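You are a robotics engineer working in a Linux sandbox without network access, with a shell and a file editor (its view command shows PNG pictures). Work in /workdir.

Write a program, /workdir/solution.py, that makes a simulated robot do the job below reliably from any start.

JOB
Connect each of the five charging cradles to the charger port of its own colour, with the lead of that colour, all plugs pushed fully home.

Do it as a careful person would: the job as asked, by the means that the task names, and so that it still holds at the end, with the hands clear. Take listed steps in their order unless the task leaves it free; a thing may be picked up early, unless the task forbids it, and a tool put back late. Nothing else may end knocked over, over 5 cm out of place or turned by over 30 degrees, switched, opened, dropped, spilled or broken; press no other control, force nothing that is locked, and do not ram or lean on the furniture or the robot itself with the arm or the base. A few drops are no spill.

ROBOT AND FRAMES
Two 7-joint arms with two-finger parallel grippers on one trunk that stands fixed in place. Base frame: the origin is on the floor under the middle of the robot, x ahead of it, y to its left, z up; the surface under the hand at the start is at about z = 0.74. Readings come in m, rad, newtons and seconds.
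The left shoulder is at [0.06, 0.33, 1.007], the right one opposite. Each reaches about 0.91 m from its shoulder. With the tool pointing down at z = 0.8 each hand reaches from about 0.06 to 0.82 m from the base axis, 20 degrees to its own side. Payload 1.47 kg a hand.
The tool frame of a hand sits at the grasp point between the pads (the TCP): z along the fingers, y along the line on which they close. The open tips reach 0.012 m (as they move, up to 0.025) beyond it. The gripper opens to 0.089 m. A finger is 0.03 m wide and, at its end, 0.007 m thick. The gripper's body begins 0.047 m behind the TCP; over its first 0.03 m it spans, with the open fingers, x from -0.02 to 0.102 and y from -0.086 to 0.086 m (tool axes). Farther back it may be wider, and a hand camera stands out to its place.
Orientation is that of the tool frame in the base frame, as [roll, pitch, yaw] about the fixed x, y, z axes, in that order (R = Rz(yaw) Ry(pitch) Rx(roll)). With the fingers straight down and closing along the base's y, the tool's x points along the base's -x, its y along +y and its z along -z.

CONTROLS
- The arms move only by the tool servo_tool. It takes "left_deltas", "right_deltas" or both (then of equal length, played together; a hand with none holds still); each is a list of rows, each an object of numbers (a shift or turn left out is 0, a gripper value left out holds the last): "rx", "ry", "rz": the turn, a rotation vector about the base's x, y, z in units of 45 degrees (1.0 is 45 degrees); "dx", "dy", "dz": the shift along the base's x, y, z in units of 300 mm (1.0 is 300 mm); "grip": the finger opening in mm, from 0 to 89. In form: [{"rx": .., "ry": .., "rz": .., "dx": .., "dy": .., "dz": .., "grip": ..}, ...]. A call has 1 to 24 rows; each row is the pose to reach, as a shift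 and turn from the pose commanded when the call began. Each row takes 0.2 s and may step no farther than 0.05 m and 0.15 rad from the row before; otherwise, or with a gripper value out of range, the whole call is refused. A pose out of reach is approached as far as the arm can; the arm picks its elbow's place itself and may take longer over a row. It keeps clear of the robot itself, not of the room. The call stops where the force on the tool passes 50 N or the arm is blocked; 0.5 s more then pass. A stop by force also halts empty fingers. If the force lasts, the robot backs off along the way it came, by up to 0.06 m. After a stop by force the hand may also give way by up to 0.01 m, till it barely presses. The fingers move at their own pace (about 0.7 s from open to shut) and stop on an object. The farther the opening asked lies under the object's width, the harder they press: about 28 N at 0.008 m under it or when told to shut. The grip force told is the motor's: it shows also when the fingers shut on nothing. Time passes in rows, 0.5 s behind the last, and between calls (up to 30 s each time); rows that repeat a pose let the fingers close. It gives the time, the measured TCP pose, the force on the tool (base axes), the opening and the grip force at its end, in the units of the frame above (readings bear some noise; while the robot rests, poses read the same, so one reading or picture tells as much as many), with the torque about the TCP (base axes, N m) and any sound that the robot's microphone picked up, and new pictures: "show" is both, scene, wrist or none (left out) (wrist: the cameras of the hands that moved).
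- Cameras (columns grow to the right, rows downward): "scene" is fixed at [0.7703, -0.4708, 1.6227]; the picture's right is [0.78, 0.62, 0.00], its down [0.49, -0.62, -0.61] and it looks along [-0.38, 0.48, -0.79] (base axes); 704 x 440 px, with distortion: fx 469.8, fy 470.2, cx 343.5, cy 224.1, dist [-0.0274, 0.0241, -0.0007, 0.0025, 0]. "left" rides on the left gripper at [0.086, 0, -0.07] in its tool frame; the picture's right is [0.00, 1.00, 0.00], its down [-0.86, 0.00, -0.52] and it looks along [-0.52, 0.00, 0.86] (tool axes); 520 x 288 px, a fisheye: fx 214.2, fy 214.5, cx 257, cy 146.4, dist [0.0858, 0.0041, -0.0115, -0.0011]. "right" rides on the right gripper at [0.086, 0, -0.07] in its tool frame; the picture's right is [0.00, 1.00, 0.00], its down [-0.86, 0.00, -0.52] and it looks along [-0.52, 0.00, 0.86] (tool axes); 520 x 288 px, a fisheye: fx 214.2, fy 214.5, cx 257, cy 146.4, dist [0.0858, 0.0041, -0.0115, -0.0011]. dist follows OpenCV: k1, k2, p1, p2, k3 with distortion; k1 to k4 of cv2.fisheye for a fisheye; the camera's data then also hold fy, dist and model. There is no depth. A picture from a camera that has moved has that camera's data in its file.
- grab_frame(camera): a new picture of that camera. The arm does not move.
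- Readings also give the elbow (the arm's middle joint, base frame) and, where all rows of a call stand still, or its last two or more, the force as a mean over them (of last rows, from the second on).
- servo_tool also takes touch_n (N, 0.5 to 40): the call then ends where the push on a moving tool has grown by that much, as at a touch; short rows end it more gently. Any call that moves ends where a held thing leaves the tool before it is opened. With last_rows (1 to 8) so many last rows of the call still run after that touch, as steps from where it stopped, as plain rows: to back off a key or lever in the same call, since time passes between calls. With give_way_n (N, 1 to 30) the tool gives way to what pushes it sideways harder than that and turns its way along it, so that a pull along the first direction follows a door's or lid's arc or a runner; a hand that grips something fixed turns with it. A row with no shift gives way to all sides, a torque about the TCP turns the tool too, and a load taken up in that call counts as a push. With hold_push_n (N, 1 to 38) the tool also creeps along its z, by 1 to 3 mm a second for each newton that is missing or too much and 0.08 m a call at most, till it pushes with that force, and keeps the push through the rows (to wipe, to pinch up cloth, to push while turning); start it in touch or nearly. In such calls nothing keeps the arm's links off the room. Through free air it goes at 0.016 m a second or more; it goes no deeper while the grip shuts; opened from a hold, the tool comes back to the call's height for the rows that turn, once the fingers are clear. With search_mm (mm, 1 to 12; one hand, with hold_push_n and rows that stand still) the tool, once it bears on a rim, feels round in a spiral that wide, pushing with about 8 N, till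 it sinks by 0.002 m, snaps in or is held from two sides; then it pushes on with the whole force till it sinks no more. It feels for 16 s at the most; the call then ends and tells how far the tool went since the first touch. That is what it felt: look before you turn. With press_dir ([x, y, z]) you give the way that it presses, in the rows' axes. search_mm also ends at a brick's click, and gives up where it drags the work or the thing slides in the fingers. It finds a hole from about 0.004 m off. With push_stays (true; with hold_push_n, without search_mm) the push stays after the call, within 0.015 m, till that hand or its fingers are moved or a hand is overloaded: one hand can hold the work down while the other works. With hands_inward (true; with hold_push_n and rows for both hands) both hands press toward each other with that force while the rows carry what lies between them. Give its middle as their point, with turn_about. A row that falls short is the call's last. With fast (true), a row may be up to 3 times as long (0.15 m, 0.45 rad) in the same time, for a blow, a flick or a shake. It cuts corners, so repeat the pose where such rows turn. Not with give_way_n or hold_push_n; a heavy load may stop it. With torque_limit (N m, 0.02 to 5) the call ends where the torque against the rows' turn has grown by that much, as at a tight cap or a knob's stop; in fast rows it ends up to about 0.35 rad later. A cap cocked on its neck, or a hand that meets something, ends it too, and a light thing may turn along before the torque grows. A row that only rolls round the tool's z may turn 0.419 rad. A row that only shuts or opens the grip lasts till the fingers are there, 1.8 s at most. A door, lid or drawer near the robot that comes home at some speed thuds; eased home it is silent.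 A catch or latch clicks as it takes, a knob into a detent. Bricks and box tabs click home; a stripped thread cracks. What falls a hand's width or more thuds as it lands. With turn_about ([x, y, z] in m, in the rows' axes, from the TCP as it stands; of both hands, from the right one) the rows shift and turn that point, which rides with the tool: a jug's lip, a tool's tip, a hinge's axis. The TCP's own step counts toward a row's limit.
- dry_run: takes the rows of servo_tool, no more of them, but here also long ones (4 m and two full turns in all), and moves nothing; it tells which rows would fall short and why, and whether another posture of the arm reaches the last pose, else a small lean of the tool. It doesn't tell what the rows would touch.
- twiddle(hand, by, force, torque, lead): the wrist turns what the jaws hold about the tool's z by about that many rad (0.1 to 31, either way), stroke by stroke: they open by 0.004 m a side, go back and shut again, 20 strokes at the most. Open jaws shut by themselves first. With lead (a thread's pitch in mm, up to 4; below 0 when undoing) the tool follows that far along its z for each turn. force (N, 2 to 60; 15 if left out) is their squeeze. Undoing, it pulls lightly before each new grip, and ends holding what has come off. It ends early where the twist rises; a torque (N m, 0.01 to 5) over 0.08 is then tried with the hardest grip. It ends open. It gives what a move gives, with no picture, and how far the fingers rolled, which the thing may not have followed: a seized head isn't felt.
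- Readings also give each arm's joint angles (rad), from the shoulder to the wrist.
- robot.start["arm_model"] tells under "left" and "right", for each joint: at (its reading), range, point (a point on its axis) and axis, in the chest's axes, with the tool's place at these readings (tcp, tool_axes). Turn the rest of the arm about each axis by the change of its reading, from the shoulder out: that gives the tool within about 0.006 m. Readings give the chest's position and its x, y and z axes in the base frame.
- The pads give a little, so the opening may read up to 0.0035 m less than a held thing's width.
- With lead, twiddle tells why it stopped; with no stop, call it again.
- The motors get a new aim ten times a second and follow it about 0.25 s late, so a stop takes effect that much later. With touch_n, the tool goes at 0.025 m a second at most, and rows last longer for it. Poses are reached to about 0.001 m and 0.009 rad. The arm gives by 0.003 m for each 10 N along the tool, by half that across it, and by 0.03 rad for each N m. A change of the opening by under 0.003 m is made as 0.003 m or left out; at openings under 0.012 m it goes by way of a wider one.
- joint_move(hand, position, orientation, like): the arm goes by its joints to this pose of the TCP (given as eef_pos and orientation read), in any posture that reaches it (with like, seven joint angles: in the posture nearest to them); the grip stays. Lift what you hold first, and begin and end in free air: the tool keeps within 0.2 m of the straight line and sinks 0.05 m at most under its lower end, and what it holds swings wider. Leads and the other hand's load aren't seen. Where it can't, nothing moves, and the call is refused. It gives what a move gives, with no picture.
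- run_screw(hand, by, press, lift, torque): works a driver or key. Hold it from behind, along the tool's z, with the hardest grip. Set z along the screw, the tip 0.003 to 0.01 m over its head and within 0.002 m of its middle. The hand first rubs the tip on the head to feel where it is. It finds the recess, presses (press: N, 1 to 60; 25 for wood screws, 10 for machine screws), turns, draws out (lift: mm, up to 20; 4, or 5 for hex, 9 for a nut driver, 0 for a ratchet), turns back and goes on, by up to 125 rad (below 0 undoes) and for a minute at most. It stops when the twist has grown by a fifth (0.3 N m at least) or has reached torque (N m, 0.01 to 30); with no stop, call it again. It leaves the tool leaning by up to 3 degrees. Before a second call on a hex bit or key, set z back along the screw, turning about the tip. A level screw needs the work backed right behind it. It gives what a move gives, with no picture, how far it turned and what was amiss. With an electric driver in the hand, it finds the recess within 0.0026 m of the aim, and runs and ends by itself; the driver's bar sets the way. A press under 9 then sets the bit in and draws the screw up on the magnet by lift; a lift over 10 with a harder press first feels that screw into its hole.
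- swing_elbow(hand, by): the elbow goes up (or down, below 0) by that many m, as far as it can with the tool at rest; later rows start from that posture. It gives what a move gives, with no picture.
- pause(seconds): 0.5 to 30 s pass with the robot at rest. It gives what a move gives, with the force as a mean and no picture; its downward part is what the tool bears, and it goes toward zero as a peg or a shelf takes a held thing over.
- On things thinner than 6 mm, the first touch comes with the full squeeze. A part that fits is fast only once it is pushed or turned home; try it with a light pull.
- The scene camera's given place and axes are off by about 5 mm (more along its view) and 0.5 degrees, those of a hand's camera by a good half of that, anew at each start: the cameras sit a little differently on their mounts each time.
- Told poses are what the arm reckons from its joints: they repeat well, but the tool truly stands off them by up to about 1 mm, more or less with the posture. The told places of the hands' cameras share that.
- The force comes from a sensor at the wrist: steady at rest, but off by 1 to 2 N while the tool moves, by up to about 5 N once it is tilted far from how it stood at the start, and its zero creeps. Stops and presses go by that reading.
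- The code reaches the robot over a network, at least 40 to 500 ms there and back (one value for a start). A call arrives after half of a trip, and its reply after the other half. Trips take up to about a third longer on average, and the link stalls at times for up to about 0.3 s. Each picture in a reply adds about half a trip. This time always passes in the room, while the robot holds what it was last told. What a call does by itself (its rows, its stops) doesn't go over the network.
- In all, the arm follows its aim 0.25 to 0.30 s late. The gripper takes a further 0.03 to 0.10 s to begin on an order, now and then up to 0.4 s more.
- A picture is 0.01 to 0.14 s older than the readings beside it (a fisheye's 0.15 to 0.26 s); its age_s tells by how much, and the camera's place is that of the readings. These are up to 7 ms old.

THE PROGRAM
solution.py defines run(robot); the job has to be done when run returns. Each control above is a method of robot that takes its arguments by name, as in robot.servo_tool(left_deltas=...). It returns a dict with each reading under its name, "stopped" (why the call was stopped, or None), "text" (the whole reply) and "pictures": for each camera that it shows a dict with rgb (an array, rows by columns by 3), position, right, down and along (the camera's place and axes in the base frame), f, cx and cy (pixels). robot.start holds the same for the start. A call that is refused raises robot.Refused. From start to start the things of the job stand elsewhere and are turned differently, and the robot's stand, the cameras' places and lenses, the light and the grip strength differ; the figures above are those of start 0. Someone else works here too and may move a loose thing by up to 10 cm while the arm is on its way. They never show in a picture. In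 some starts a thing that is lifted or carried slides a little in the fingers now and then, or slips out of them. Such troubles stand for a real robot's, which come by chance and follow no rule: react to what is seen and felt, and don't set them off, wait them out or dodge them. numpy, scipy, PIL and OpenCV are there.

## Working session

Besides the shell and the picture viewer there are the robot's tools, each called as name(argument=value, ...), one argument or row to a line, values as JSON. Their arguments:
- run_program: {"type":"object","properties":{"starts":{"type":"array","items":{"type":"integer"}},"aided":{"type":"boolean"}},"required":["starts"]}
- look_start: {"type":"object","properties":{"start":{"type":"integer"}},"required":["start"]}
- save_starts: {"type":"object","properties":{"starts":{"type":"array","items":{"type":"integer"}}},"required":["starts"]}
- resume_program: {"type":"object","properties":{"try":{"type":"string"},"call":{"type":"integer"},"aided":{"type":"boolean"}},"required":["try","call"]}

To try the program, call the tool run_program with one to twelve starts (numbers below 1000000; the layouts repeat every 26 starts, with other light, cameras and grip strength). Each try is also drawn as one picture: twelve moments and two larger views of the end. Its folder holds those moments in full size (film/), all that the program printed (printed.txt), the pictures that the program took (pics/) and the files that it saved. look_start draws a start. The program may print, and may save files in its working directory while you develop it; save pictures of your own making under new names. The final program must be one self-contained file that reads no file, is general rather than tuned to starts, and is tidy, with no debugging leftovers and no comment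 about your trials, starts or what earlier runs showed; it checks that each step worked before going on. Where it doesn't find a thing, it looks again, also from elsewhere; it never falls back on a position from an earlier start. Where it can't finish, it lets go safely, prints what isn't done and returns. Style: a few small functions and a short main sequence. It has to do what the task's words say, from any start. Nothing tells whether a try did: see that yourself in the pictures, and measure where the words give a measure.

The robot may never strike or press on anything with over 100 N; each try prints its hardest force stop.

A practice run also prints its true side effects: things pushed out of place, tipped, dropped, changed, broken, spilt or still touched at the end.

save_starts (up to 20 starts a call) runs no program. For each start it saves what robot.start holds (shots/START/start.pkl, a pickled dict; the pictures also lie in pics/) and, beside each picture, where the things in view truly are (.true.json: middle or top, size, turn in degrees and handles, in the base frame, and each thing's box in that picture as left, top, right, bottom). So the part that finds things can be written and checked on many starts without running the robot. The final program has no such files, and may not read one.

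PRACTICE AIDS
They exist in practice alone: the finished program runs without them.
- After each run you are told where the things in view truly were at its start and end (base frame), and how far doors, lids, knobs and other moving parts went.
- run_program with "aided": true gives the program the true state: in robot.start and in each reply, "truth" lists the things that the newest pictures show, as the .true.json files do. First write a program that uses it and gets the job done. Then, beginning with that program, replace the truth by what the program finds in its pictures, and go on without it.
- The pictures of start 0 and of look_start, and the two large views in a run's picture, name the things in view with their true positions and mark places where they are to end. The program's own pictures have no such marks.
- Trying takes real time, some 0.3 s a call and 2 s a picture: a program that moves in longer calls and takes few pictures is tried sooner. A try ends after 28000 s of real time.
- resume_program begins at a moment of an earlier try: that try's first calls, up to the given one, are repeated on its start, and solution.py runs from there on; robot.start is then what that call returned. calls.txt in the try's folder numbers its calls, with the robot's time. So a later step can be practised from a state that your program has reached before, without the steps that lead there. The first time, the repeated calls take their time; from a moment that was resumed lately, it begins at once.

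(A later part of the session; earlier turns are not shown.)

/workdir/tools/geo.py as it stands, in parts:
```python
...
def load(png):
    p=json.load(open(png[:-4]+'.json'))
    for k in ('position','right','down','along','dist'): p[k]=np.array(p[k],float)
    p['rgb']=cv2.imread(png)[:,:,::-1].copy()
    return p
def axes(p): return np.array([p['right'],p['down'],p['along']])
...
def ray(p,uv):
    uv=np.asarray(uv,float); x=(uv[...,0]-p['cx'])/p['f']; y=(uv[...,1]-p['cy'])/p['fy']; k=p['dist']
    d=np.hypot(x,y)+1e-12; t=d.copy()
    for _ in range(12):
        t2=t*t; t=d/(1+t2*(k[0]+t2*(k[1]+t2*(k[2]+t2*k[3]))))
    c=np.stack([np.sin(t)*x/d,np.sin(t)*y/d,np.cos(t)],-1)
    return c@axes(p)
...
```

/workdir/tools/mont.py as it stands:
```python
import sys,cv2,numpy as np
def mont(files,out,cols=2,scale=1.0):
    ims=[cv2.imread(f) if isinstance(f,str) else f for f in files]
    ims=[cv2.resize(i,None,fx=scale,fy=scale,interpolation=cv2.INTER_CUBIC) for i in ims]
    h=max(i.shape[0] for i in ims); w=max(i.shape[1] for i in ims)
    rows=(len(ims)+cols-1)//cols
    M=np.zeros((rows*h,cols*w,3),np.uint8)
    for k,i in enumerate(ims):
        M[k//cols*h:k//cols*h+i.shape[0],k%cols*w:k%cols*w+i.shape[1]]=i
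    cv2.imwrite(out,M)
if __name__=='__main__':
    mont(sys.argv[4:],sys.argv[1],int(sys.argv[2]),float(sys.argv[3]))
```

View /workdir/v/a.png

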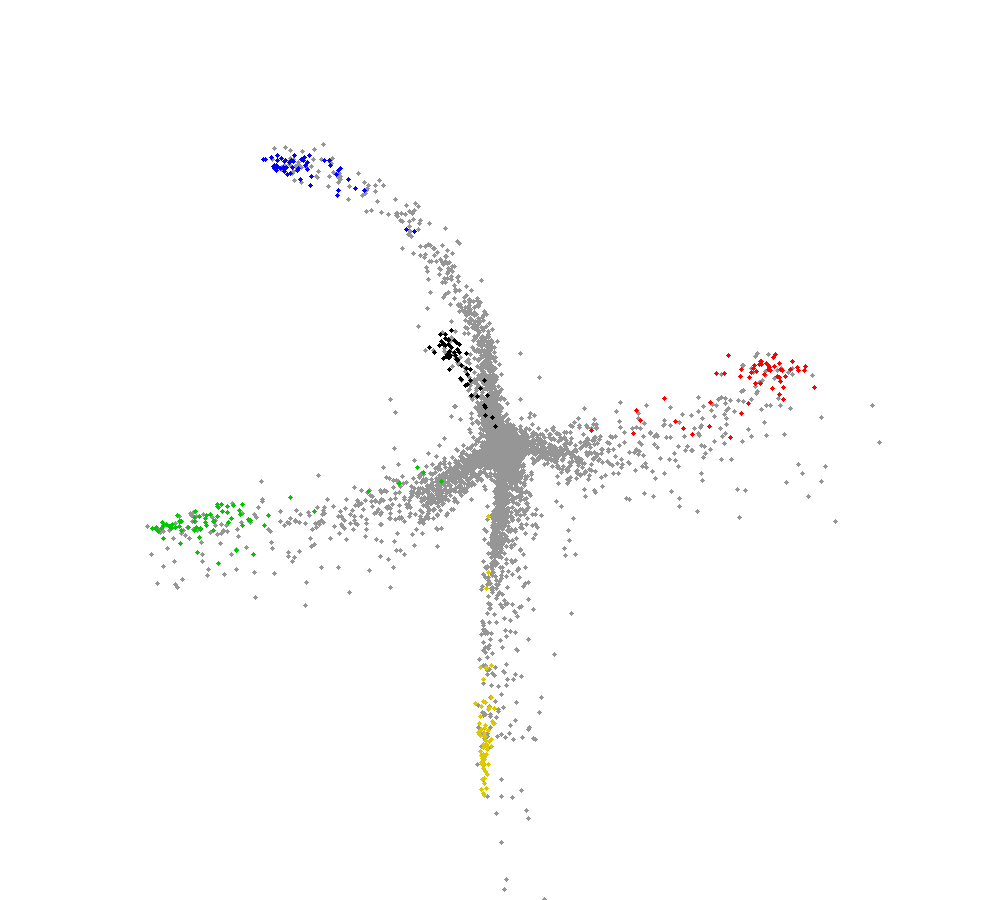

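```bash
cd /workdir; cat > tools/fing.py <<'E'
import sys; sys.path.insert(0,'tools')
from geo import *
from mont import mont
from scipy.spatial.transform import Rotation as Rot
from scipy.optimize import least_squares
import itertools
def box(x,y,z): return np.array(list(itertools.product(x,y,z)))
def depth(parts,rays):
    out=[]
    for P in parts:
        H=P[cv2.convexHull((1000*P[:,:2]/P[:,2:]).astype(np.float32),returnPoints=False)[:,0]]
        n=np.cross(H,np.roll(H,-1,0)); n/=np.linalg.norm(n,axis=1)[:,None]+1e-15
        out.append((rays@n.T).min(1))
    return np.max(out,0)
def fingers(w,g):
    t1,t2,t3,dl,s,x3,tipa,tipb,xp,dw=g/1000
    tip=tipa if w<0.05 else tipb
    h=w/2+(dw if w>0.05 else 0)
    return [b for sg in (1,-1) for b in (box((-xp,xp),(sg*h,sg*(h+t1)),(tip-dl,-0.03)),box((-.015,.015),(sg*(h+t1),sg*(h+t2)),(tip,-0.03)),box((-x3,x3),(sg*(h+t1),sg*(h+t3)),(tip-s,-0.03)))]
g0=np.array([1.5,7,11,1,15,14,25,12,14.5,0])
cams=[]
for s in range(9):
    S=pickle.load(open(f'runs/007_start{s}/survey.pkl','rb'))
    for h in ('left','right'):
        r=S[0]; p=r['pictures'][h]; Rt=Rot.from_euler('xyz',r[h+'_orientation']).as_matrix()
        t=(p['position']-r[h+'_eef_pos'])@Rt; A=axes(p)@Rt
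        obs=[]
        for ks in ((0,3),(1,2)):
            V=np.max([S[k]['pictures'][h]['rgb'].max(2) for k in ks],0).astype(np.float32)
            w=S[ks[0]][h+'_width']
            u,v=np.meshgrid(np.arange(520),np.arange(288)); q=dict(p,right=[1,0,0],down=[0,1,0],along=[0,0,1.])
            R=ray(q,np.stack([u,v],-1)).reshape(-1,3)
            d=depth([(P-t)@A.T for P in fingers(w,g0)],R)*214
            top=v.ravel()[d>0].min()
            near=(abs(d)<10)&(v.ravel()<top+42)
            dark=np.median(V.ravel()[(d>5)&(v.ravel()<top+42)])
            hi=np.maximum(cv2.dilate(cv2.blur(V,(3,3)),np.ones((5,5))),2.2*dark)
            al=np.clip((hi-V)/(hi-dark),0,1).ravel()
            obs.append((w,R[near],al[near],near,S[ks[0]]['pictures'][h]['rgb']))
        cams.append(dict(t=t,A=A,obs=obs,m=np.zeros(6),name=(s,h)))
def res(c,m,g,blur):
    t=c['t']+m[:3]/1000; A=Rot.from_rotvec(m[3:]/100).as_matrix()@c['A']
    return np.concatenate([0.5+0.5*np.tanh(depth([(P-t)@A.T for P in fingers(w,g)],R)*214/blur)-al for w,R,al,_,_ in c['obs']]+[m[:3]/2*0.3,m[3:]/0.4*0.3])
g=g0.copy()
for blur in (3,1.2):
    for c in cams: c['m']=least_squares(lambda m:res(c,m,g,blur),c['m'],diff_step=None,loss='soft_l1',f_scale=0.2,max_nfev=15).x
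from scipy.sparse import lil_matrix
for it in range(6):
    # Gauss-Newton on all
    n=len(g); H=np.zeros((n+6*len(cams),)*2); b=np.zeros(len(H))
    for i,c in enumerate(cams):
        x=np.r_[g,c['m']]; f=lambda x:res(c,x[n:],x[:n],1.1); r=f(x)
        J=np.array([(f(x+0.01*e)-r)/0.01 for e in np.eye(len(x))]).T; wt=1/(1+(r/0.2)**2); wt[-6:]=1
        ix=np.r_[np.arange(n),n+6*i+np.arange(6)]; H[np.ix_(ix,ix)]+=J.T@(J*wt[:,None]); b[ix]+=J.T@(r*wt)
    H[6,6]+=1e4
    d=-np.linalg.solve(H+1e-3*np.eye(len(H)),b); g+=d[:n]
    for i,c in enumerate(cams): c['m']+=d[n+6*i:n+6*i+6]
    print(np.round(g,2))
o=[]
for c in cams:
    print(c['name'],np.round(c['m'],2),np.round(c['t']*1000+c['m'][:3],1),np.round(np.std(res(c,c['m'],g,1.1)),3))
print(np.mean([c['m'] for c in cams],0),np.std([c['m'] for c in cams],0))
for c in cams[:4]:
    r=res(c,c['m'],g,1.1); k=0
    for w,R,al,near,rgb in c['obs']:
        im=np.full(288*520,128.); im[near]=128+255*r[k:k+len(al)]; k+=len(al)
        o.append(cv2.cvtColor(np.clip(im,0,255).astype(np.uint8).reshape(288,520)[150:240,130:390],cv2.COLOR_GRAY2BGR))
mont(o,'v/a.png',2,2.5)
E
time python3 tools/fing.py
```

```text
[ 1.410e+00  6.840e+00  1.173e+01  2.000e-02  1.280e+01  1.100e+01
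  2.500e+01  1.208e+01  1.371e+01 -6.700e-01]
[ 1.32  6.77 12.67 -0.38 10.63  8.77 25.   12.35 13.47 -0.82]
[ 1.28  6.74 13.22 -0.54  9.51  7.74 25.   12.52 13.37 -0.86]
[ 1.26  6.72 13.31 -0.6   9.23  7.5  25.   12.6  13.31 -0.87]
[ 1.25  6.71 13.33 -0.63  9.15  7.45 25.   12.63 13.29 -0.87]
[ 1.25  6.7  13.33 -0.64  9.12  7.43 25.   12.65 13.27 -0.88]
(0, 'left') [-2.52 -2.35  4.63 -0.36 -0.94 -0.46] [ 83.9  -3.1 -64.9] 0.124
(0, 'right') [-1.66 -1.11  8.42 -0.54  0.06 -0.1 ] [ 84.7  -1.5 -61.2] 0.091
(1, 'left') [-6.11  0.05  7.62 -0.29 -0.73 -0.64] [ 79.4  -0.2 -61.7] 0.133
(1, 'right') [-1.87  1.52  0.06 -0.02 -0.58  0.08] [ 84.3   1.3 -69.1] 0.168
(2, 'left') [-6.26  1.08  2.63 -0.09 -0.43  0.17] [ 80.5   0.1 -67.3] 0.149
(2, 'right') [-3.86  0.76  4.91 -0.09  0.47  0.33] [ 82.8   0.4 -64.9] 0.109
(3, 'left') [-1.86  0.71  1.78 -0.42 -0.1  -0.53] [ 84.2   0.3 -67.6] 0.138
(3, 'right') [-3.3  -0.78  4.55 -0.4   0.28 -0.42] [ 83.3  -1.2 -65. ] 0.099
(4, 'left') [ 1.79 -3.06 -2.36 -0.3  -0.71 -0.39] [ 88.1  -2.1 -72. ] 0.118
(4, 'right') [-2.42 -0.2   5.85 -0.45 -0.05  0.37] [ 84.    0.2 -63.6] 0.162
(5, 'left') [-0.14  0.34  1.38 -0.27  0.09 -0.88] [ 86.    0.  -68.1] 0.137
(5, 'right') [-3.53 -0.34  4.75 -0.45  0.08  0.31] [ 82.7  -0.4 -64.6] 0.128
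(6, 'left') [-5.    0.03  2.65 -0.31  0.02 -0.21] [ 80.8  -0.2 -66.3] 0.158
(6, 'right') [-1.28  1.76  3.62  0.11  0.6   0.14] [ 84.9   1.4 -66. ] 0.107
(7, 'left') [-3.62 -0.88  1.87 -0.39 -0.    0.18] [ 82.4  -0.7 -67.6] 0.108
(7, 'right') [-1.   -0.95  0.39 -0.07  0.33  0.03] [ 84.8  -1.  -69.1] 0.173
(8, 'left') [-1.1   3.02  2.55 -0.18 -0.24 -0.25] [ 85.5   2.2 -67.6] 0.111
(8, 'right') [-2.22  0.7   3.53 -0.68 -0.3   0.09] [ 84.3  -0.1 -66.4] 0.136
[-2.55372202  0.01630496  3.26935163 -0.28923211 -0.11972358 -0.12059164] [1.96526695 1.4135079  2.58195509 0.1938253  0.41636883 0.35714564]
real	0m25.200s
user	0m39.077s
sys	0m0.294s
```

View /workdir/v/a.png

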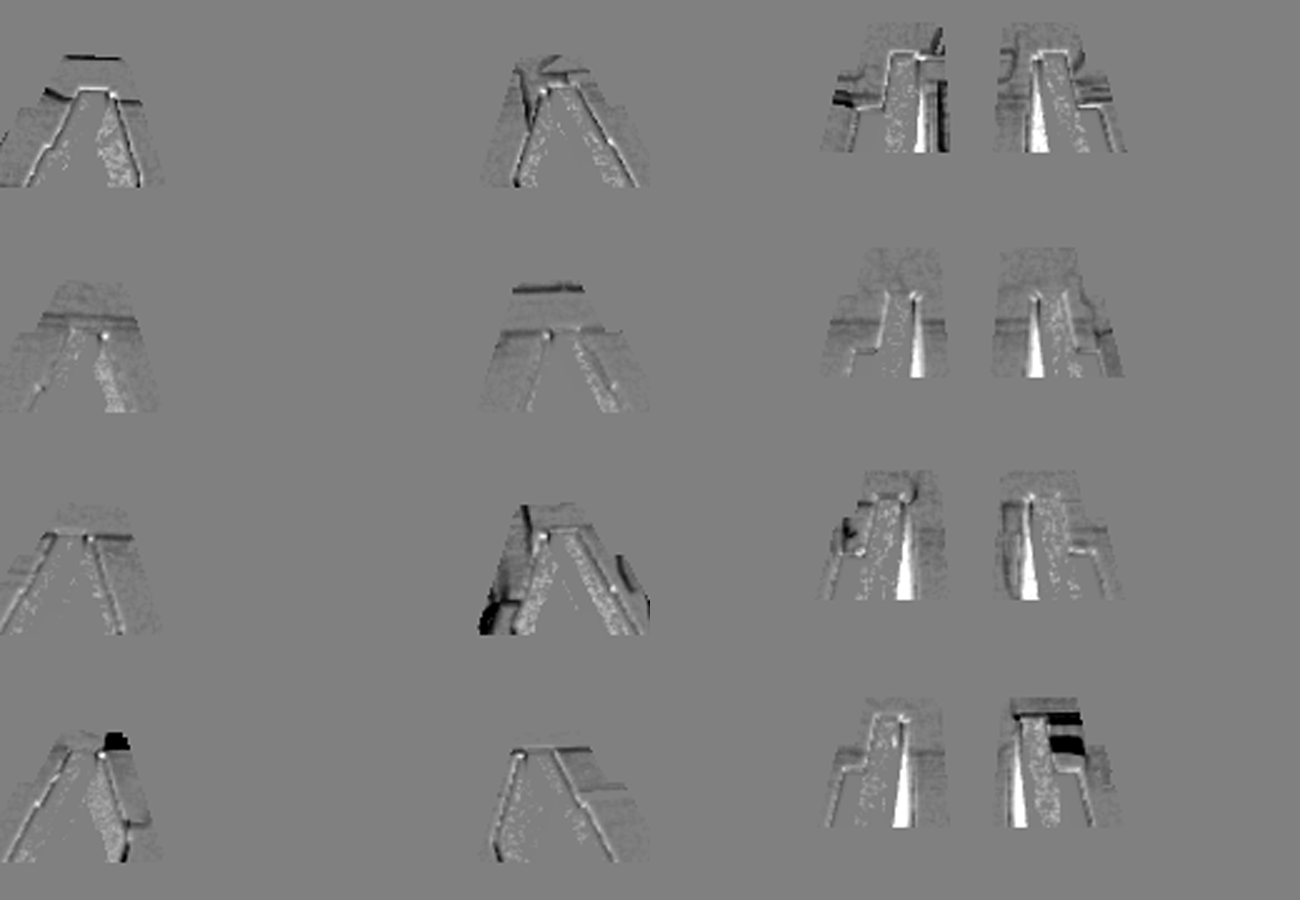

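```bash
cd /workdir; cat > tools/vis0.py <<'E'
import itertools
import cv2
import numpy as np
from scipy.optimize import least_squares
from scipy.spatial.transform import Rotation
TABLE = 0.74
SOCKET_Z = TABLE + 0.036
COLOURS = ("red", "green", "blue", "yellow", "black")
CHROMA = np.array([[1.05, 0.3], [-1.15, -0.3], [-0.8, 1.1], [-0.05, -1.1]])
def grid(x, y, z):
    return np.stack(np.broadcast_arrays(x, y, z), -1)
class View:
    def __init__(self, picture, position, axes):
        self.lens, self.position, self.axes = picture, position, axes
        self.rgb = picture["rgb"].astype(np.float32)
        table = self.sample(self.rgb, grid(np.arange(0.36, 0.62, 0.004)[:, None], np.arange(-0.5, 0.5, 0.004), TABLE))
        self.wood=np.nanmedian(table.reshape(-1,3),0)
        self.colours=colour_maps(self.rgb,self.wood)
    def project(self, points):
        c = (points - self.position) @ self.axes.T
        radius = np.hypot(c[..., 0], c[..., 1]) + 1e-12
        angle = np.arctan2(radius, c[..., 2])
        scale = np.polyval([*self.lens["dist"][::-1], 1], np.minimum(angle,1.2) ** 2) * angle / radius
        return np.stack([self.lens["f"] * c[..., 0] * scale + self.lens["cx"], self.lens["fy"] * c[..., 1] * scale + self.lens["cy"]], -1)
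    def sample(self, image, points):
        uv = self.project(points).astype(np.float32)
        out=cv2.remap(image, uv[..., 0], uv[..., 1], cv2.INTER_LINEAR, borderValue=(np.nan,) * 4)
        out[np.hypot(uv[...,0]-self.lens["cx"],uv[...,1]-self.lens["cy"])>250]=np.nan
        return out
def colour_maps(rgb, wood):
    log = np.log((rgb + 4) / (wood + 4))
    chroma = log[..., [0, 2]] - log[..., 1:2]
    share = chroma @ (CHROMA / (CHROMA ** 2).sum(1)[:, None]).T
    cosine = share * np.linalg.norm(CHROMA, axis=1) / (np.linalg.norm(chroma, axis=2)[..., None] + 1e-6)
    maps = np.clip((share - 0.2) / 0.45, 0, 1) * (cosine > 0.85)
    maps[..., 2] = np.clip((share[..., 2] - 0.5) / 0.25, 0, 1) * (cosine[..., 2] > 0.85)
    bright = rgb.max(2) / wood.max()
    black = np.clip((0.55 - bright) / 0.25, 0, 1) * np.clip(1.5 - np.linalg.norm(chroma - [-0.18, 0.35], axis=2) / 0.35, 0, 1)
    return dict(zip(COLOURS, np.float32([*np.moveaxis(maps, 2, 0), black])))
def rough_sockets(views):
    xs, ys, zs = np.arange(0.5, 0.85, 0.004), np.arange(-0.6, 0.6, 0.002), np.arange(-0.007, 0.075, 0.002)
    best={}
    def kernel(half,low,high,capped):
        y=np.arange(-20,21)*0.002
        inside=(abs(y)<half)&(zs[:,None]>low)&(zs[:,None]<high)
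        around=(abs(y)<half+0.006)&(zs[:,None]>low-0.008)&(zs[:,None]<high+0.006*capped)&~inside
        return np.float32(inside/inside.sum()-around/around.sum())
    kernels={'cradle':kernel(0.029,0,0.062,0),'port':kernel(0.016,0.019,0.066,1)}
    for x in xs:
        plane=grid(x,ys,TABLE+zs[:,None])
        uv=[v.project(plane).astype(np.float32) for v in views]
        seen=[(np.hypot(u[...,0]-257,u[...,1]-146)<250)&(u[...,1]>0)&(u[...,1]<287) for u in uv]
        weight=[s/(0.01+(ys-v.position[1])**2)**2 for s,v in zip(seen,views)]
        for c in COLOURS:
            m=sum(cv2.remap(v.colours[c],u[...,0],u[...,1],cv2.INTER_LINEAR)*w for v,u,w in zip(views,uv,weight))/(sum(weight)+1e-6)
            for kind,k in kernels.items():
                sc=cv2.matchTemplate(np.float32(m),k,cv2.TM_CCORR)[0]; i=sc.argmax()
                best[c,kind]=max(best.get((c,kind),(0,0,0)),(sc[i],x,ys[i+20]))
    return best
def find_hole(view,colour,guess,reach=0.006):
    step=0.0002
    d=np.arange(-reach-0.007,reach+0.007+step/2,step)
    face=view.sample(view.rgb.max(2) if colour!='black' else view.rgb.mean(2),guess+grid(0,d,d[:,None]))
    if np.isnan(face).any(): return None
    t=np.arange(-35,36)*step; r=np.hypot(t,t[:,None])
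    T=np.float32((r>0.003)&(r<0.0039)) if colour=='black' else np.float32(r>0.0032)
    T=cv2.GaussianBlur(T,(0,0),0.6*np.linalg.norm(guess-view.position)/214/step)
    sc=cv2.matchTemplate(face,T,cv2.TM_CCOEFF_NORMED); _,q,_,(j,i)=cv2.minMaxLoc(sc)
    return guess+[0,d[j+35],d[i+35]],q
E
cat > tools/t1.py <<'E'
import sys; sys.path.insert(0,'tools')
from vis0 import *
import pickle,time
from mont import mont
ROW={0:(.663,.05),1:(.613,0),2:(.713,.05),3:(.663,.05),4:(.613,-.05),5:(.663,.05),6:(.663,.1),7:(.713,-.1),8:(.713,0)}
OFF={('black','cradle'):-.255,('yellow','cradle'):-.16,('green','cradle'):.16,('blue','cradle'):.255,('red','cradle'):.35,('green','port'):-.072,('blue','port'):-.036,('black','port'):0,('red','port'):.036,('yellow','port'):.072}
def told(p): return View(p,p['position'],np.array([p['right'],p['down'],p['along']]))
if __name__=='__main__':
  o=[]
  for s in range(9):
    S=pickle.load(open(f'runs/007_start{s}/survey.pkl','rb'))
    V=[told(r['pictures'][h]) for r in S[:2] for h in ('left','right')]
    t=time.time(); B=rough_sockets(V)
    print(s,round(time.time()-t,1),' '.join(f"{k[0][:3]}{k[1][0]} {B[k][0]:.2f} {1000*(B[k][1]-ROW[s][0]):+.0f} {1000*(B[k][2]-ROW[s][1]-OFF[k]):+.0f} |" for k in OFF))
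    if s in (0,6,7):
        for v in V[:2]:
            m=np.stack([v.colours[c] for c in COLOURS],-1)@np.array([[0,0,255],[0,255,0],[255,0,0],[0,255,255],[255,255,255.]]); o+=[v.rgb[:,:,::-1].astype(np.uint8),np.clip(m,0,255).astype(np.uint8)]
  mont(o,'v/a.png',4,0.9)
E
python3 tools/t1.py
```

```text
0 1.1 blac 0.49 +17 -1 | yelc 0.79 -3 +0 | grec 0.63 +5 +0 | bluc 0.85 +5 +1 | redc 0.66 +1 +0 | grep 0.72 +1 +0 | blup 0.71 +1 +0 | blap 0.55 +5 +0 | redp 0.74 +1 +0 | yelp 0.87 +1 +0 |
1 1.2 blac 0.44 +3 -3 | yelc 0.84 -5 +0 | grec 0.80 -1 -2 | bluc 0.66 -1 -1 | redc 0.80 -5 -4 | grep 0.79 -5 -4 | blup 0.73 -1 -4 | blap 0.48 -1 -4 | redp 0.73 -1 -4 | yelp 0.86 -1 -4 |
2 1.2 blac 0.54 +7 -1 | yelc 0.85 -9 -2 | grec 0.65 -13 -6 | bluc 0.83 -9 -1 | redc 0.75 -13 -8 | grep 0.76 -5 -2 | blup 0.65 -5 -2 | blap 0.51 -5 -2 | redp 0.72 -17 +0 | yelp 0.83 -9 -2 |
3 1.0 blac 0.59 +9 +1 | yelc 0.85 -7 +0 | grec 0.65 +1 -2 | bluc 0.86 +1 -1 | redc 0.67 -3 -4 | grep 0.79 +1 +2 | blup 0.73 -3 +2 | blap 0.54 +1 +0 | redp 0.77 -3 +0 | yelp 0.85 -3 +0 |
4 1.1 blac 0.49 +7 -1 | yelc 0.59 -1 +10 | grec 0.86 +7 +2 | bluc 0.68 +7 +1 | redc 0.85 +3 +2 | grep 0.79 +3 +0 | blup 0.72 -1 +0 | blap 0.46 +3 +2 | redp 0.70 +3 +2 | yelp 0.84 +3 +4 |
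5 1.1 blac 0.53 +9 +1 | yelc 0.84 -3 +0 | grec 0.66 +1 -2 | bluc 0.84 +1 -3 | redc 0.68 -3 -6 | grep 0.82 +1 +0 | blup 0.74 +1 +0 | blap 0.51 +1 +0 | redp 0.75 -3 +0 | yelp 0.85 +1 -2 |
6 0.9 blac 0.62 +9 -1 | yelc 0.72 -7 -4 | grec 0.69 -3 +2 | bluc 0.84 -3 -1 | redc 0.63 -3 -2 | grep 0.79 +1 +0 | blup 0.75 -7 +2 | blap 0.59 -3 +0 | redp 0.78 -3 +0 | yelp 0.88 -3 +0 |
7 0.7 blac 0.67 +3 +3 | yelc 0.71 -9 -2 | grec 0.67 -5 +4 | bluc 0.84 -1 +1 | redc 0.56 -5 +2 | grep 0.80 -9 +2 | blup 0.71 -5 +0 | blap 0.43 -5 +0 | redp 0.69 -5 +0 | yelp 0.81 -1 +0 |
8 1.0 blac 0.57 +11 -1 | yelc 0.78 -1 -2 | grec 0.83 +3 -4 | bluc 0.67 +3 -3 | redc 0.80 -1 -4 | grep 0.83 -1 -2 | blup 0.76 -1 -2 | blap 0.46 +3 -4 | redp 0.72 +3 -4 | yelp 0.84 +3 -4 |
```

View /workdir/v/a.png

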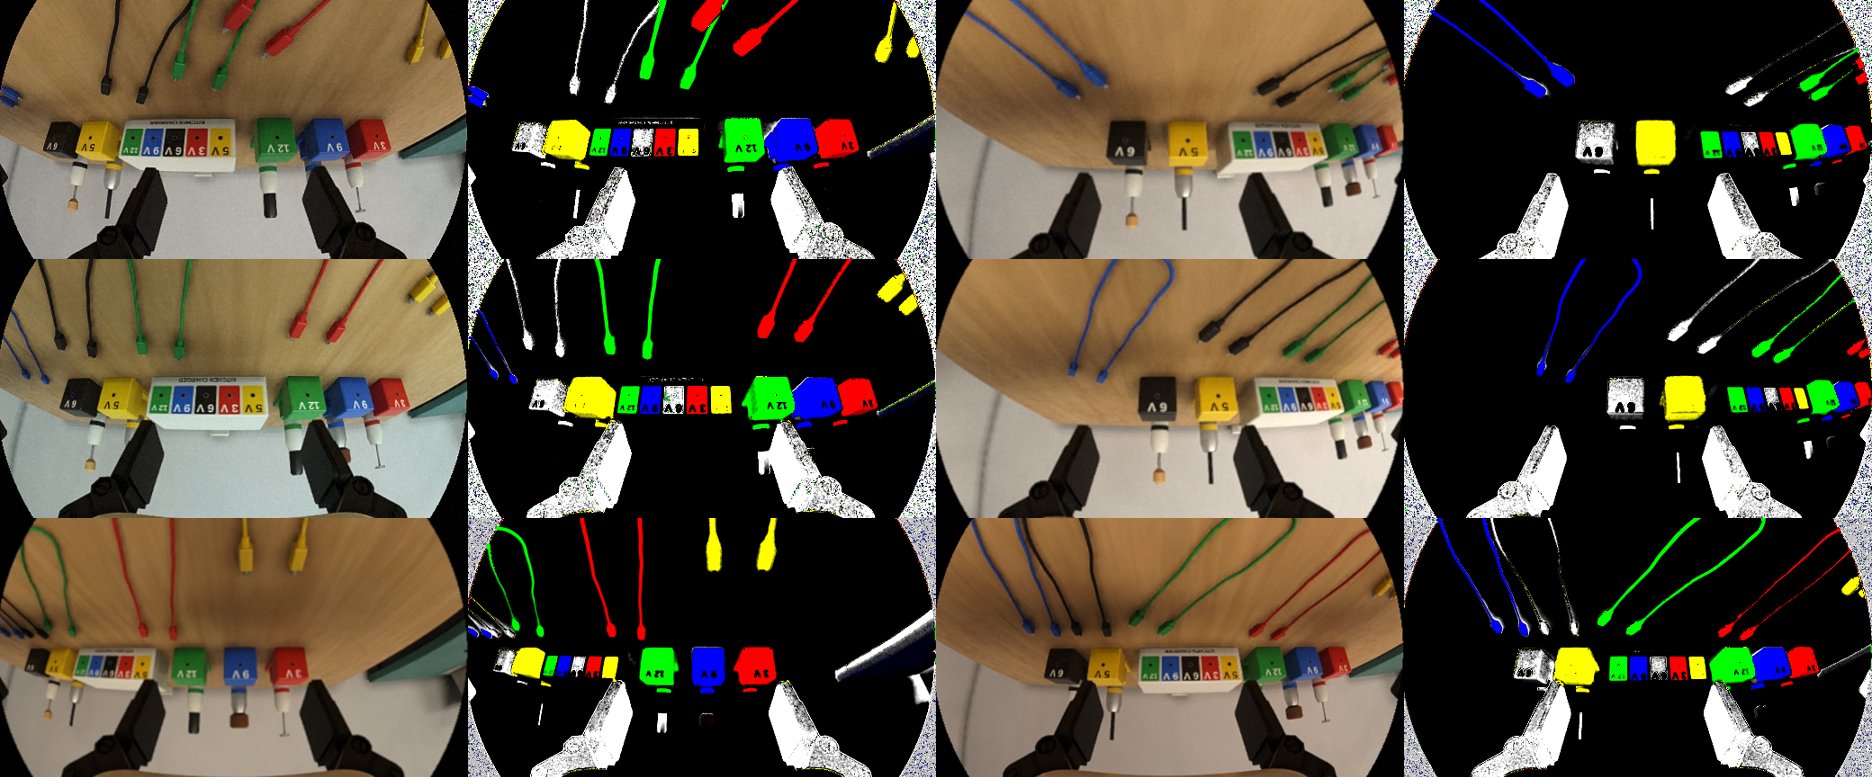

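```bash
cd /workdir; cat > tools/t2.py <<'E'
import sys; sys.path.insert(0,'tools')
from t1 import *
Rot=Rotation
data={}
for s in range(9):
    S=pickle.load(open(f'runs/007_start{s}/survey.pkl','rb'))
    for h in ('left','right'):
        obs=[]
        for r in S:
            v=told(r['pictures'][h]); Rt=Rot.from_euler('xyz',r[h+'_orientation']).as_matrix(); tp=np.array(r[h+'_eef_pos'])
            for k,dy in OFF.items():
                X=np.array([ROW[s][0],ROW[s][1]+dy,0.776])
                if abs(X[1]-v.position[1])>0.2 or k[0]=='black': continue
                f=find_hole(v,k[0],X,0.008)
                if f and f[1]>0.7: obs.append((v,Rt,tp,X,v.project(f[0]),f[1]))
        data[s,h]=obs
def res(m,obs,g):
    out=[]
    for v,Rt,tp,X,uv,q in obs:
        w=View.__new__(View); w.lens=v.lens; w.position=v.position+Rt@m[:3]/1000; w.axes=Rot.from_rotvec(m[3:6]/100).as_matrix()@v.axes
        out+=list((w.project(X+g/1000)-uv)/0.3)
    return np.r_[out,m[:3]/3,m[3:6]/0.5]
keys=list(data); M={}
for gz in (0,):
  for gx in (0,):
    for k in keys:
        r=least_squares(res,np.zeros(6),args=(data[k],np.array([gx,0,gz])),loss='soft_l1'); M[k]=r.x
        v,Rt,tp=data[k][0][:3]
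        print(k,len(data[k]),np.round(r.x,2),'rms px',round(0.3*np.std(r.fun[:-6]),2),np.round((v.position-tp)@Rt*1000+r.x[:3],1))
    print(np.round(np.mean(list(M.values()),0),2),np.round(np.std(list(M.values()),0),2))
pickle.dump(M,open('tools/mounts.pkl','wb'))
E
time python3 tools/t2.py
```

```text
(0, 'left') 18 [ 0.09 -1.96  0.55 -0.04 -0.57 -0.5 ] rms px 0.09 [ 86.5  -2.7 -69. ]
(0, 'right') 4 [ 0.56 -0.34  4.39 -0.17 -0.01 -0.16] rms px 0.11 [ 87.   -0.7 -65.3]
(1, 'left') 14 [-3.94  1.12  3.55 -0.06 -0.49 -0.32] rms px 0.19 [ 81.6   0.9 -65.7]
(1, 'right') 9 [ 0.09  1.16 -3.42  0.49 -0.49 -0.08] rms px 0.2 [ 86.3   0.9 -72.6]
(2, 'left') 15 [-4.64  1.74 -1.81  0.4  -0.12  0.44] rms px 0.07 [ 82.1   0.8 -71.8]
(2, 'right') 4 [-1.88  0.05 -0.9   0.2   0.15  0.11] rms px 0.16 [ 84.7  -0.3 -70.7]
(3, 'left') 17 [-0.04  1.47 -2.29  0.1   0.22 -0.46] rms px 0.11 [ 86.    1.1 -71.7]
(3, 'right') 4 [-1.78 -0.75  1.18  0.05  0.07 -0.54] rms px 0.11 [ 84.8  -1.1 -68.4]
(4, 'left') 13 [ 4.41 -1.96 -6.83  0.15 -0.28 -0.11] rms px 0.15 [ 90.8  -1.  -76.5]
(4, 'right') 14 [-0.62 -0.08  1.59  0.05 -0.12  0.35] rms px 0.16 [ 85.8   0.4 -67.8]
(5, 'left') 17 [ 1.48  0.53 -2.14  0.38 -0.28 -0.59] rms px 0.42 [ 87.6   0.2 -71.6]
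(5, 'right') 5 [-1.28  0.28  0.5   0.1   0.19  0.26] rms px 0.11 [ 85.    0.2 -68.8]
(6, 'left') 18 [-1.86  0.39 -0.59  0.21  0.31 -0.12] rms px 0.16 [ 84.    0.1 -69.5]
(6, 'right') 4 [-0.98  0.86 -0.27  0.12 -0.07  0.02] rms px 0.07 [ 85.2   0.5 -69.9]
(7, 'left') 10 [-0.51 -0.29 -0.95  0.48  0.12  0.09] rms px 0.19 [ 85.5  -0.1 -70.4]
(7, 'right') 15 [-0.02 -0.47 -3.28  0.59  0.12 -0.12] rms px 0.13 [ 85.7  -0.5 -72.8]
(8, 'left') 12 [ 0.17  4.25 -2.78  0.07  0.08 -0.02] rms px 0.13 [ 86.8   3.4 -72.9]
(8, 'right') 9 [ 0.59  1.53 -0.31  0.01 -0.07  0.13] rms px 0.1 [ 87.1   0.7 -70.3]
[-0.56  0.42 -0.77  0.17 -0.07 -0.09] [1.93 1.39 2.56 0.21 0.25 0.29]
real	0m5.392s
user	0m4.963s
sys	0m0.589s
```

```bash
cd /workdir; python3 - <<'E'
s=open('tools/fing.py').read()
s=s.replace("al=np.clip((hi-V)/(hi-dark),0,1).ravel()","al=np.clip(1.6*(hi-V)/(hi-dark)-0.3,0,1).ravel()")
s=s.replace("g0=np.array([1.5,7,11,1,15,14,25,12,14.5,0])","g0=np.array([1.3,7,13,0.8,11,7.5,25,12,14.5,0,15]); M=pickle.load(open('tools/mounts.pkl','rb')); PR=1")
s=s.replace("xp,dw=g/1000","xp,dw,xf=g/1000").replace("box((-.015,.015)","box((-xf,xf)")
s=s.replace("m=np.zeros(6),name","m=M[s,h].copy(),name").replace("[m[:3]/2*0.3,m[3:]/0.4*0.3]","([(m-M[c['name']])[:3]/0.3*2,(m-M[c['name']])[3:]/0.1*2] if PR else [m[:3]/2.5*0.6,m[3:]/0.3*0.6])")
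s=s.replace("H[6,6]+=1e4","H[6,6]+=0").replace("range(6):\n    #","range(10):\n    #").replace("g,1.1","g,0.8").replace("x[:n],1.1","x[:n],0.8").replace("print(np.round(g,2))","pass")
s=s.replace("o=[]\nfor c in cams:\n","""o=[]
np.set_printoptions(suppress=True,linewidth=150); print(np.round(g,2)); PR=0
for c in cams:
    c['m']=np.zeros(6)
    for blur in (4,2,0.8): c['m']=least_squares(lambda m:res(c,m,g,blur),c['m'],loss='cauchy',f_scale=0.3,max_nfev=15).x
    def at(m,X): return Rot.from_rotvec(m[3:]/100).as_matrix()@c['A']@(X-c['t']-m[:3]/1000)
    E=[(at(c['m'],X)-at(M[c['name']],X))@c['A']*1000 for X in (np.array([-0.03,0,0.02]),np.array([0,0,0.08]))]
    print('err near tip',np.round(E,1).tolist(),end=' ')
""")
open('tools/fing.py','w').write(s)
E
time python3 tools/fing.py
```

```text
[ 1.26  6.72 13.47 -0.67  8.95  8.52 20.94  8.77 13.97 -0.57 16.28]
err near tip [[0.8, -0.1, 0.1], [0.8, -0.3, 0.1]] (0, 'left') [-0.58 -2.45  0.58  0.06 -1.04 -0.53] [ 85.8  -3.2 -69. ] 0.114
err near tip [[0.3, 0.8, 0.1], [0.4, 0.9, 0.0]] (0, 'right') [ 0.35 -1.28  4.46 -0.04 -0.06 -0.07] [ 86.7  -1.6 -65.2] 0.085
err near tip [[0.4, 0.9, 0.2], [0.5, 0.6, 0.1]] (1, 'left') [-4.25 -0.16  3.55  0.09 -0.92 -0.67] [ 81.3  -0.4 -65.7] 0.131
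err near tip [[0.1, -0.6, 0.6], [0.4, -0.6, 0.5]] (1, 'right') [ 0.48  1.46 -3.45  0.99 -0.64  0.09] [ 86.7   1.2 -72.6] 0.18
err near tip [[-0.3, 0.3, -0.4], [-0.0, 0.0, -0.5]] (2, 'left') [-4.07  0.96 -1.07  0.75 -0.54  0.21] [ 82.7   0.  -71. ] 0.15
err near tip [[0.1, -0.4, -1.7], [0.1, -0.1, -1.7]] (2, 'right') [-2.09  0.86  0.68  0.12  0.53  0.3 ] [ 84.5   0.5 -69.1] 0.112
err near tip [[-0.2, 0.4, -0.1], [-0.2, 0.2, -0.1]] (3, 'left') [ 0.08  0.89 -2.26  0.02  0.03 -0.59] [ 86.1   0.5 -71.7] 0.132
err near tip [[-0.4, 0.2, 0.6], [-0.5, 0.4, 0.7]] (3, 'right') [-1.4  -0.82  0.46 -0.02  0.24 -0.44] [ 85.2  -1.2 -69.1] 0.1
err near tip [[0.6, 0.6, -0.4], [0.6, 0.2, -0.4]] (4, 'left') [ 3.73 -3.4  -6.41  0.11 -0.98 -0.44] [ 90.1  -2.4 -76.1] 0.119
err near tip [[-0.2, 0.2, -0.3], [-0.2, 0.3, -0.3]] (4, 'right') [-0.46 -0.23  1.82 -0.   -0.06  0.4 ] [ 85.9   0.2 -67.6] 0.167
err near tip [[-0.6, 0.9, 0.3], [-0.8, 0.8, 0.4]] (5, 'left') [ 1.74  0.35 -2.79  0.05  0.07 -0.95] [ 87.9   0.  -72.3] 0.129
err near tip [[0.2, 0.4, -0.3], [0.1, 0.4, -0.3]] (5, 'right') [-1.61 -0.42  0.67 -0.05  0.02  0.32] [ 84.7  -0.5 -68.6] 0.128
err near tip [[1.1, -0.0, 0.7], [1.0, -0.2, 0.7]] (6, 'left') [-3.13 -0.02 -1.49  0.03 -0.02 -0.16] [ 82.7  -0.3 -70.4] 0.16
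err near tip [[-1.2, -0.0, 0.8], [-0.5, 0.3, 0.5]] (6, 'right') [1.11 1.82 0.12 1.15 0.65 0.13] [ 87.3   1.4 -69.5] 0.099
err near tip [[0.8, 0.4, 0.7], [0.5, 0.3, 0.8]] (7, 'left') [-1.75 -1.03 -2.19 -0.01 -0.11  0.19] [ 84.3  -0.9 -71.6] 0.104
err near tip [[-1.2, 0.7, 0.1], [-1.5, 0.9, 0.2]] (7, 'right') [ 0.78 -0.97 -3.87  0.15  0.32  0.05] [ 86.5  -1.  -73.4] 0.165
err near tip [[-0.6, 0.9, -1.1], [-0.5, 0.6, -1.1]] (8, 'left') [ 0.74  2.96 -1.64  0.09 -0.3  -0.24] [ 87.4   2.1 -71.8] 0.1
err near tip [[0.7, 0.6, -0.0], [0.6, 0.6, -0.0]] (8, 'right') [-0.16  0.99 -0.36 -0.07 -0.04  0.1 ] [ 86.4   0.2 -70.3] 0.133
[-0.58147976 -0.02784808 -0.73228707  0.18926862 -0.1579035  -0.12755898] [1.97977116 1.48868806 2.57645663 0.35819665 0.47783508 0.38188153]
real	0m39.747s
user	1m18.608s
sys	0m0.085s
```

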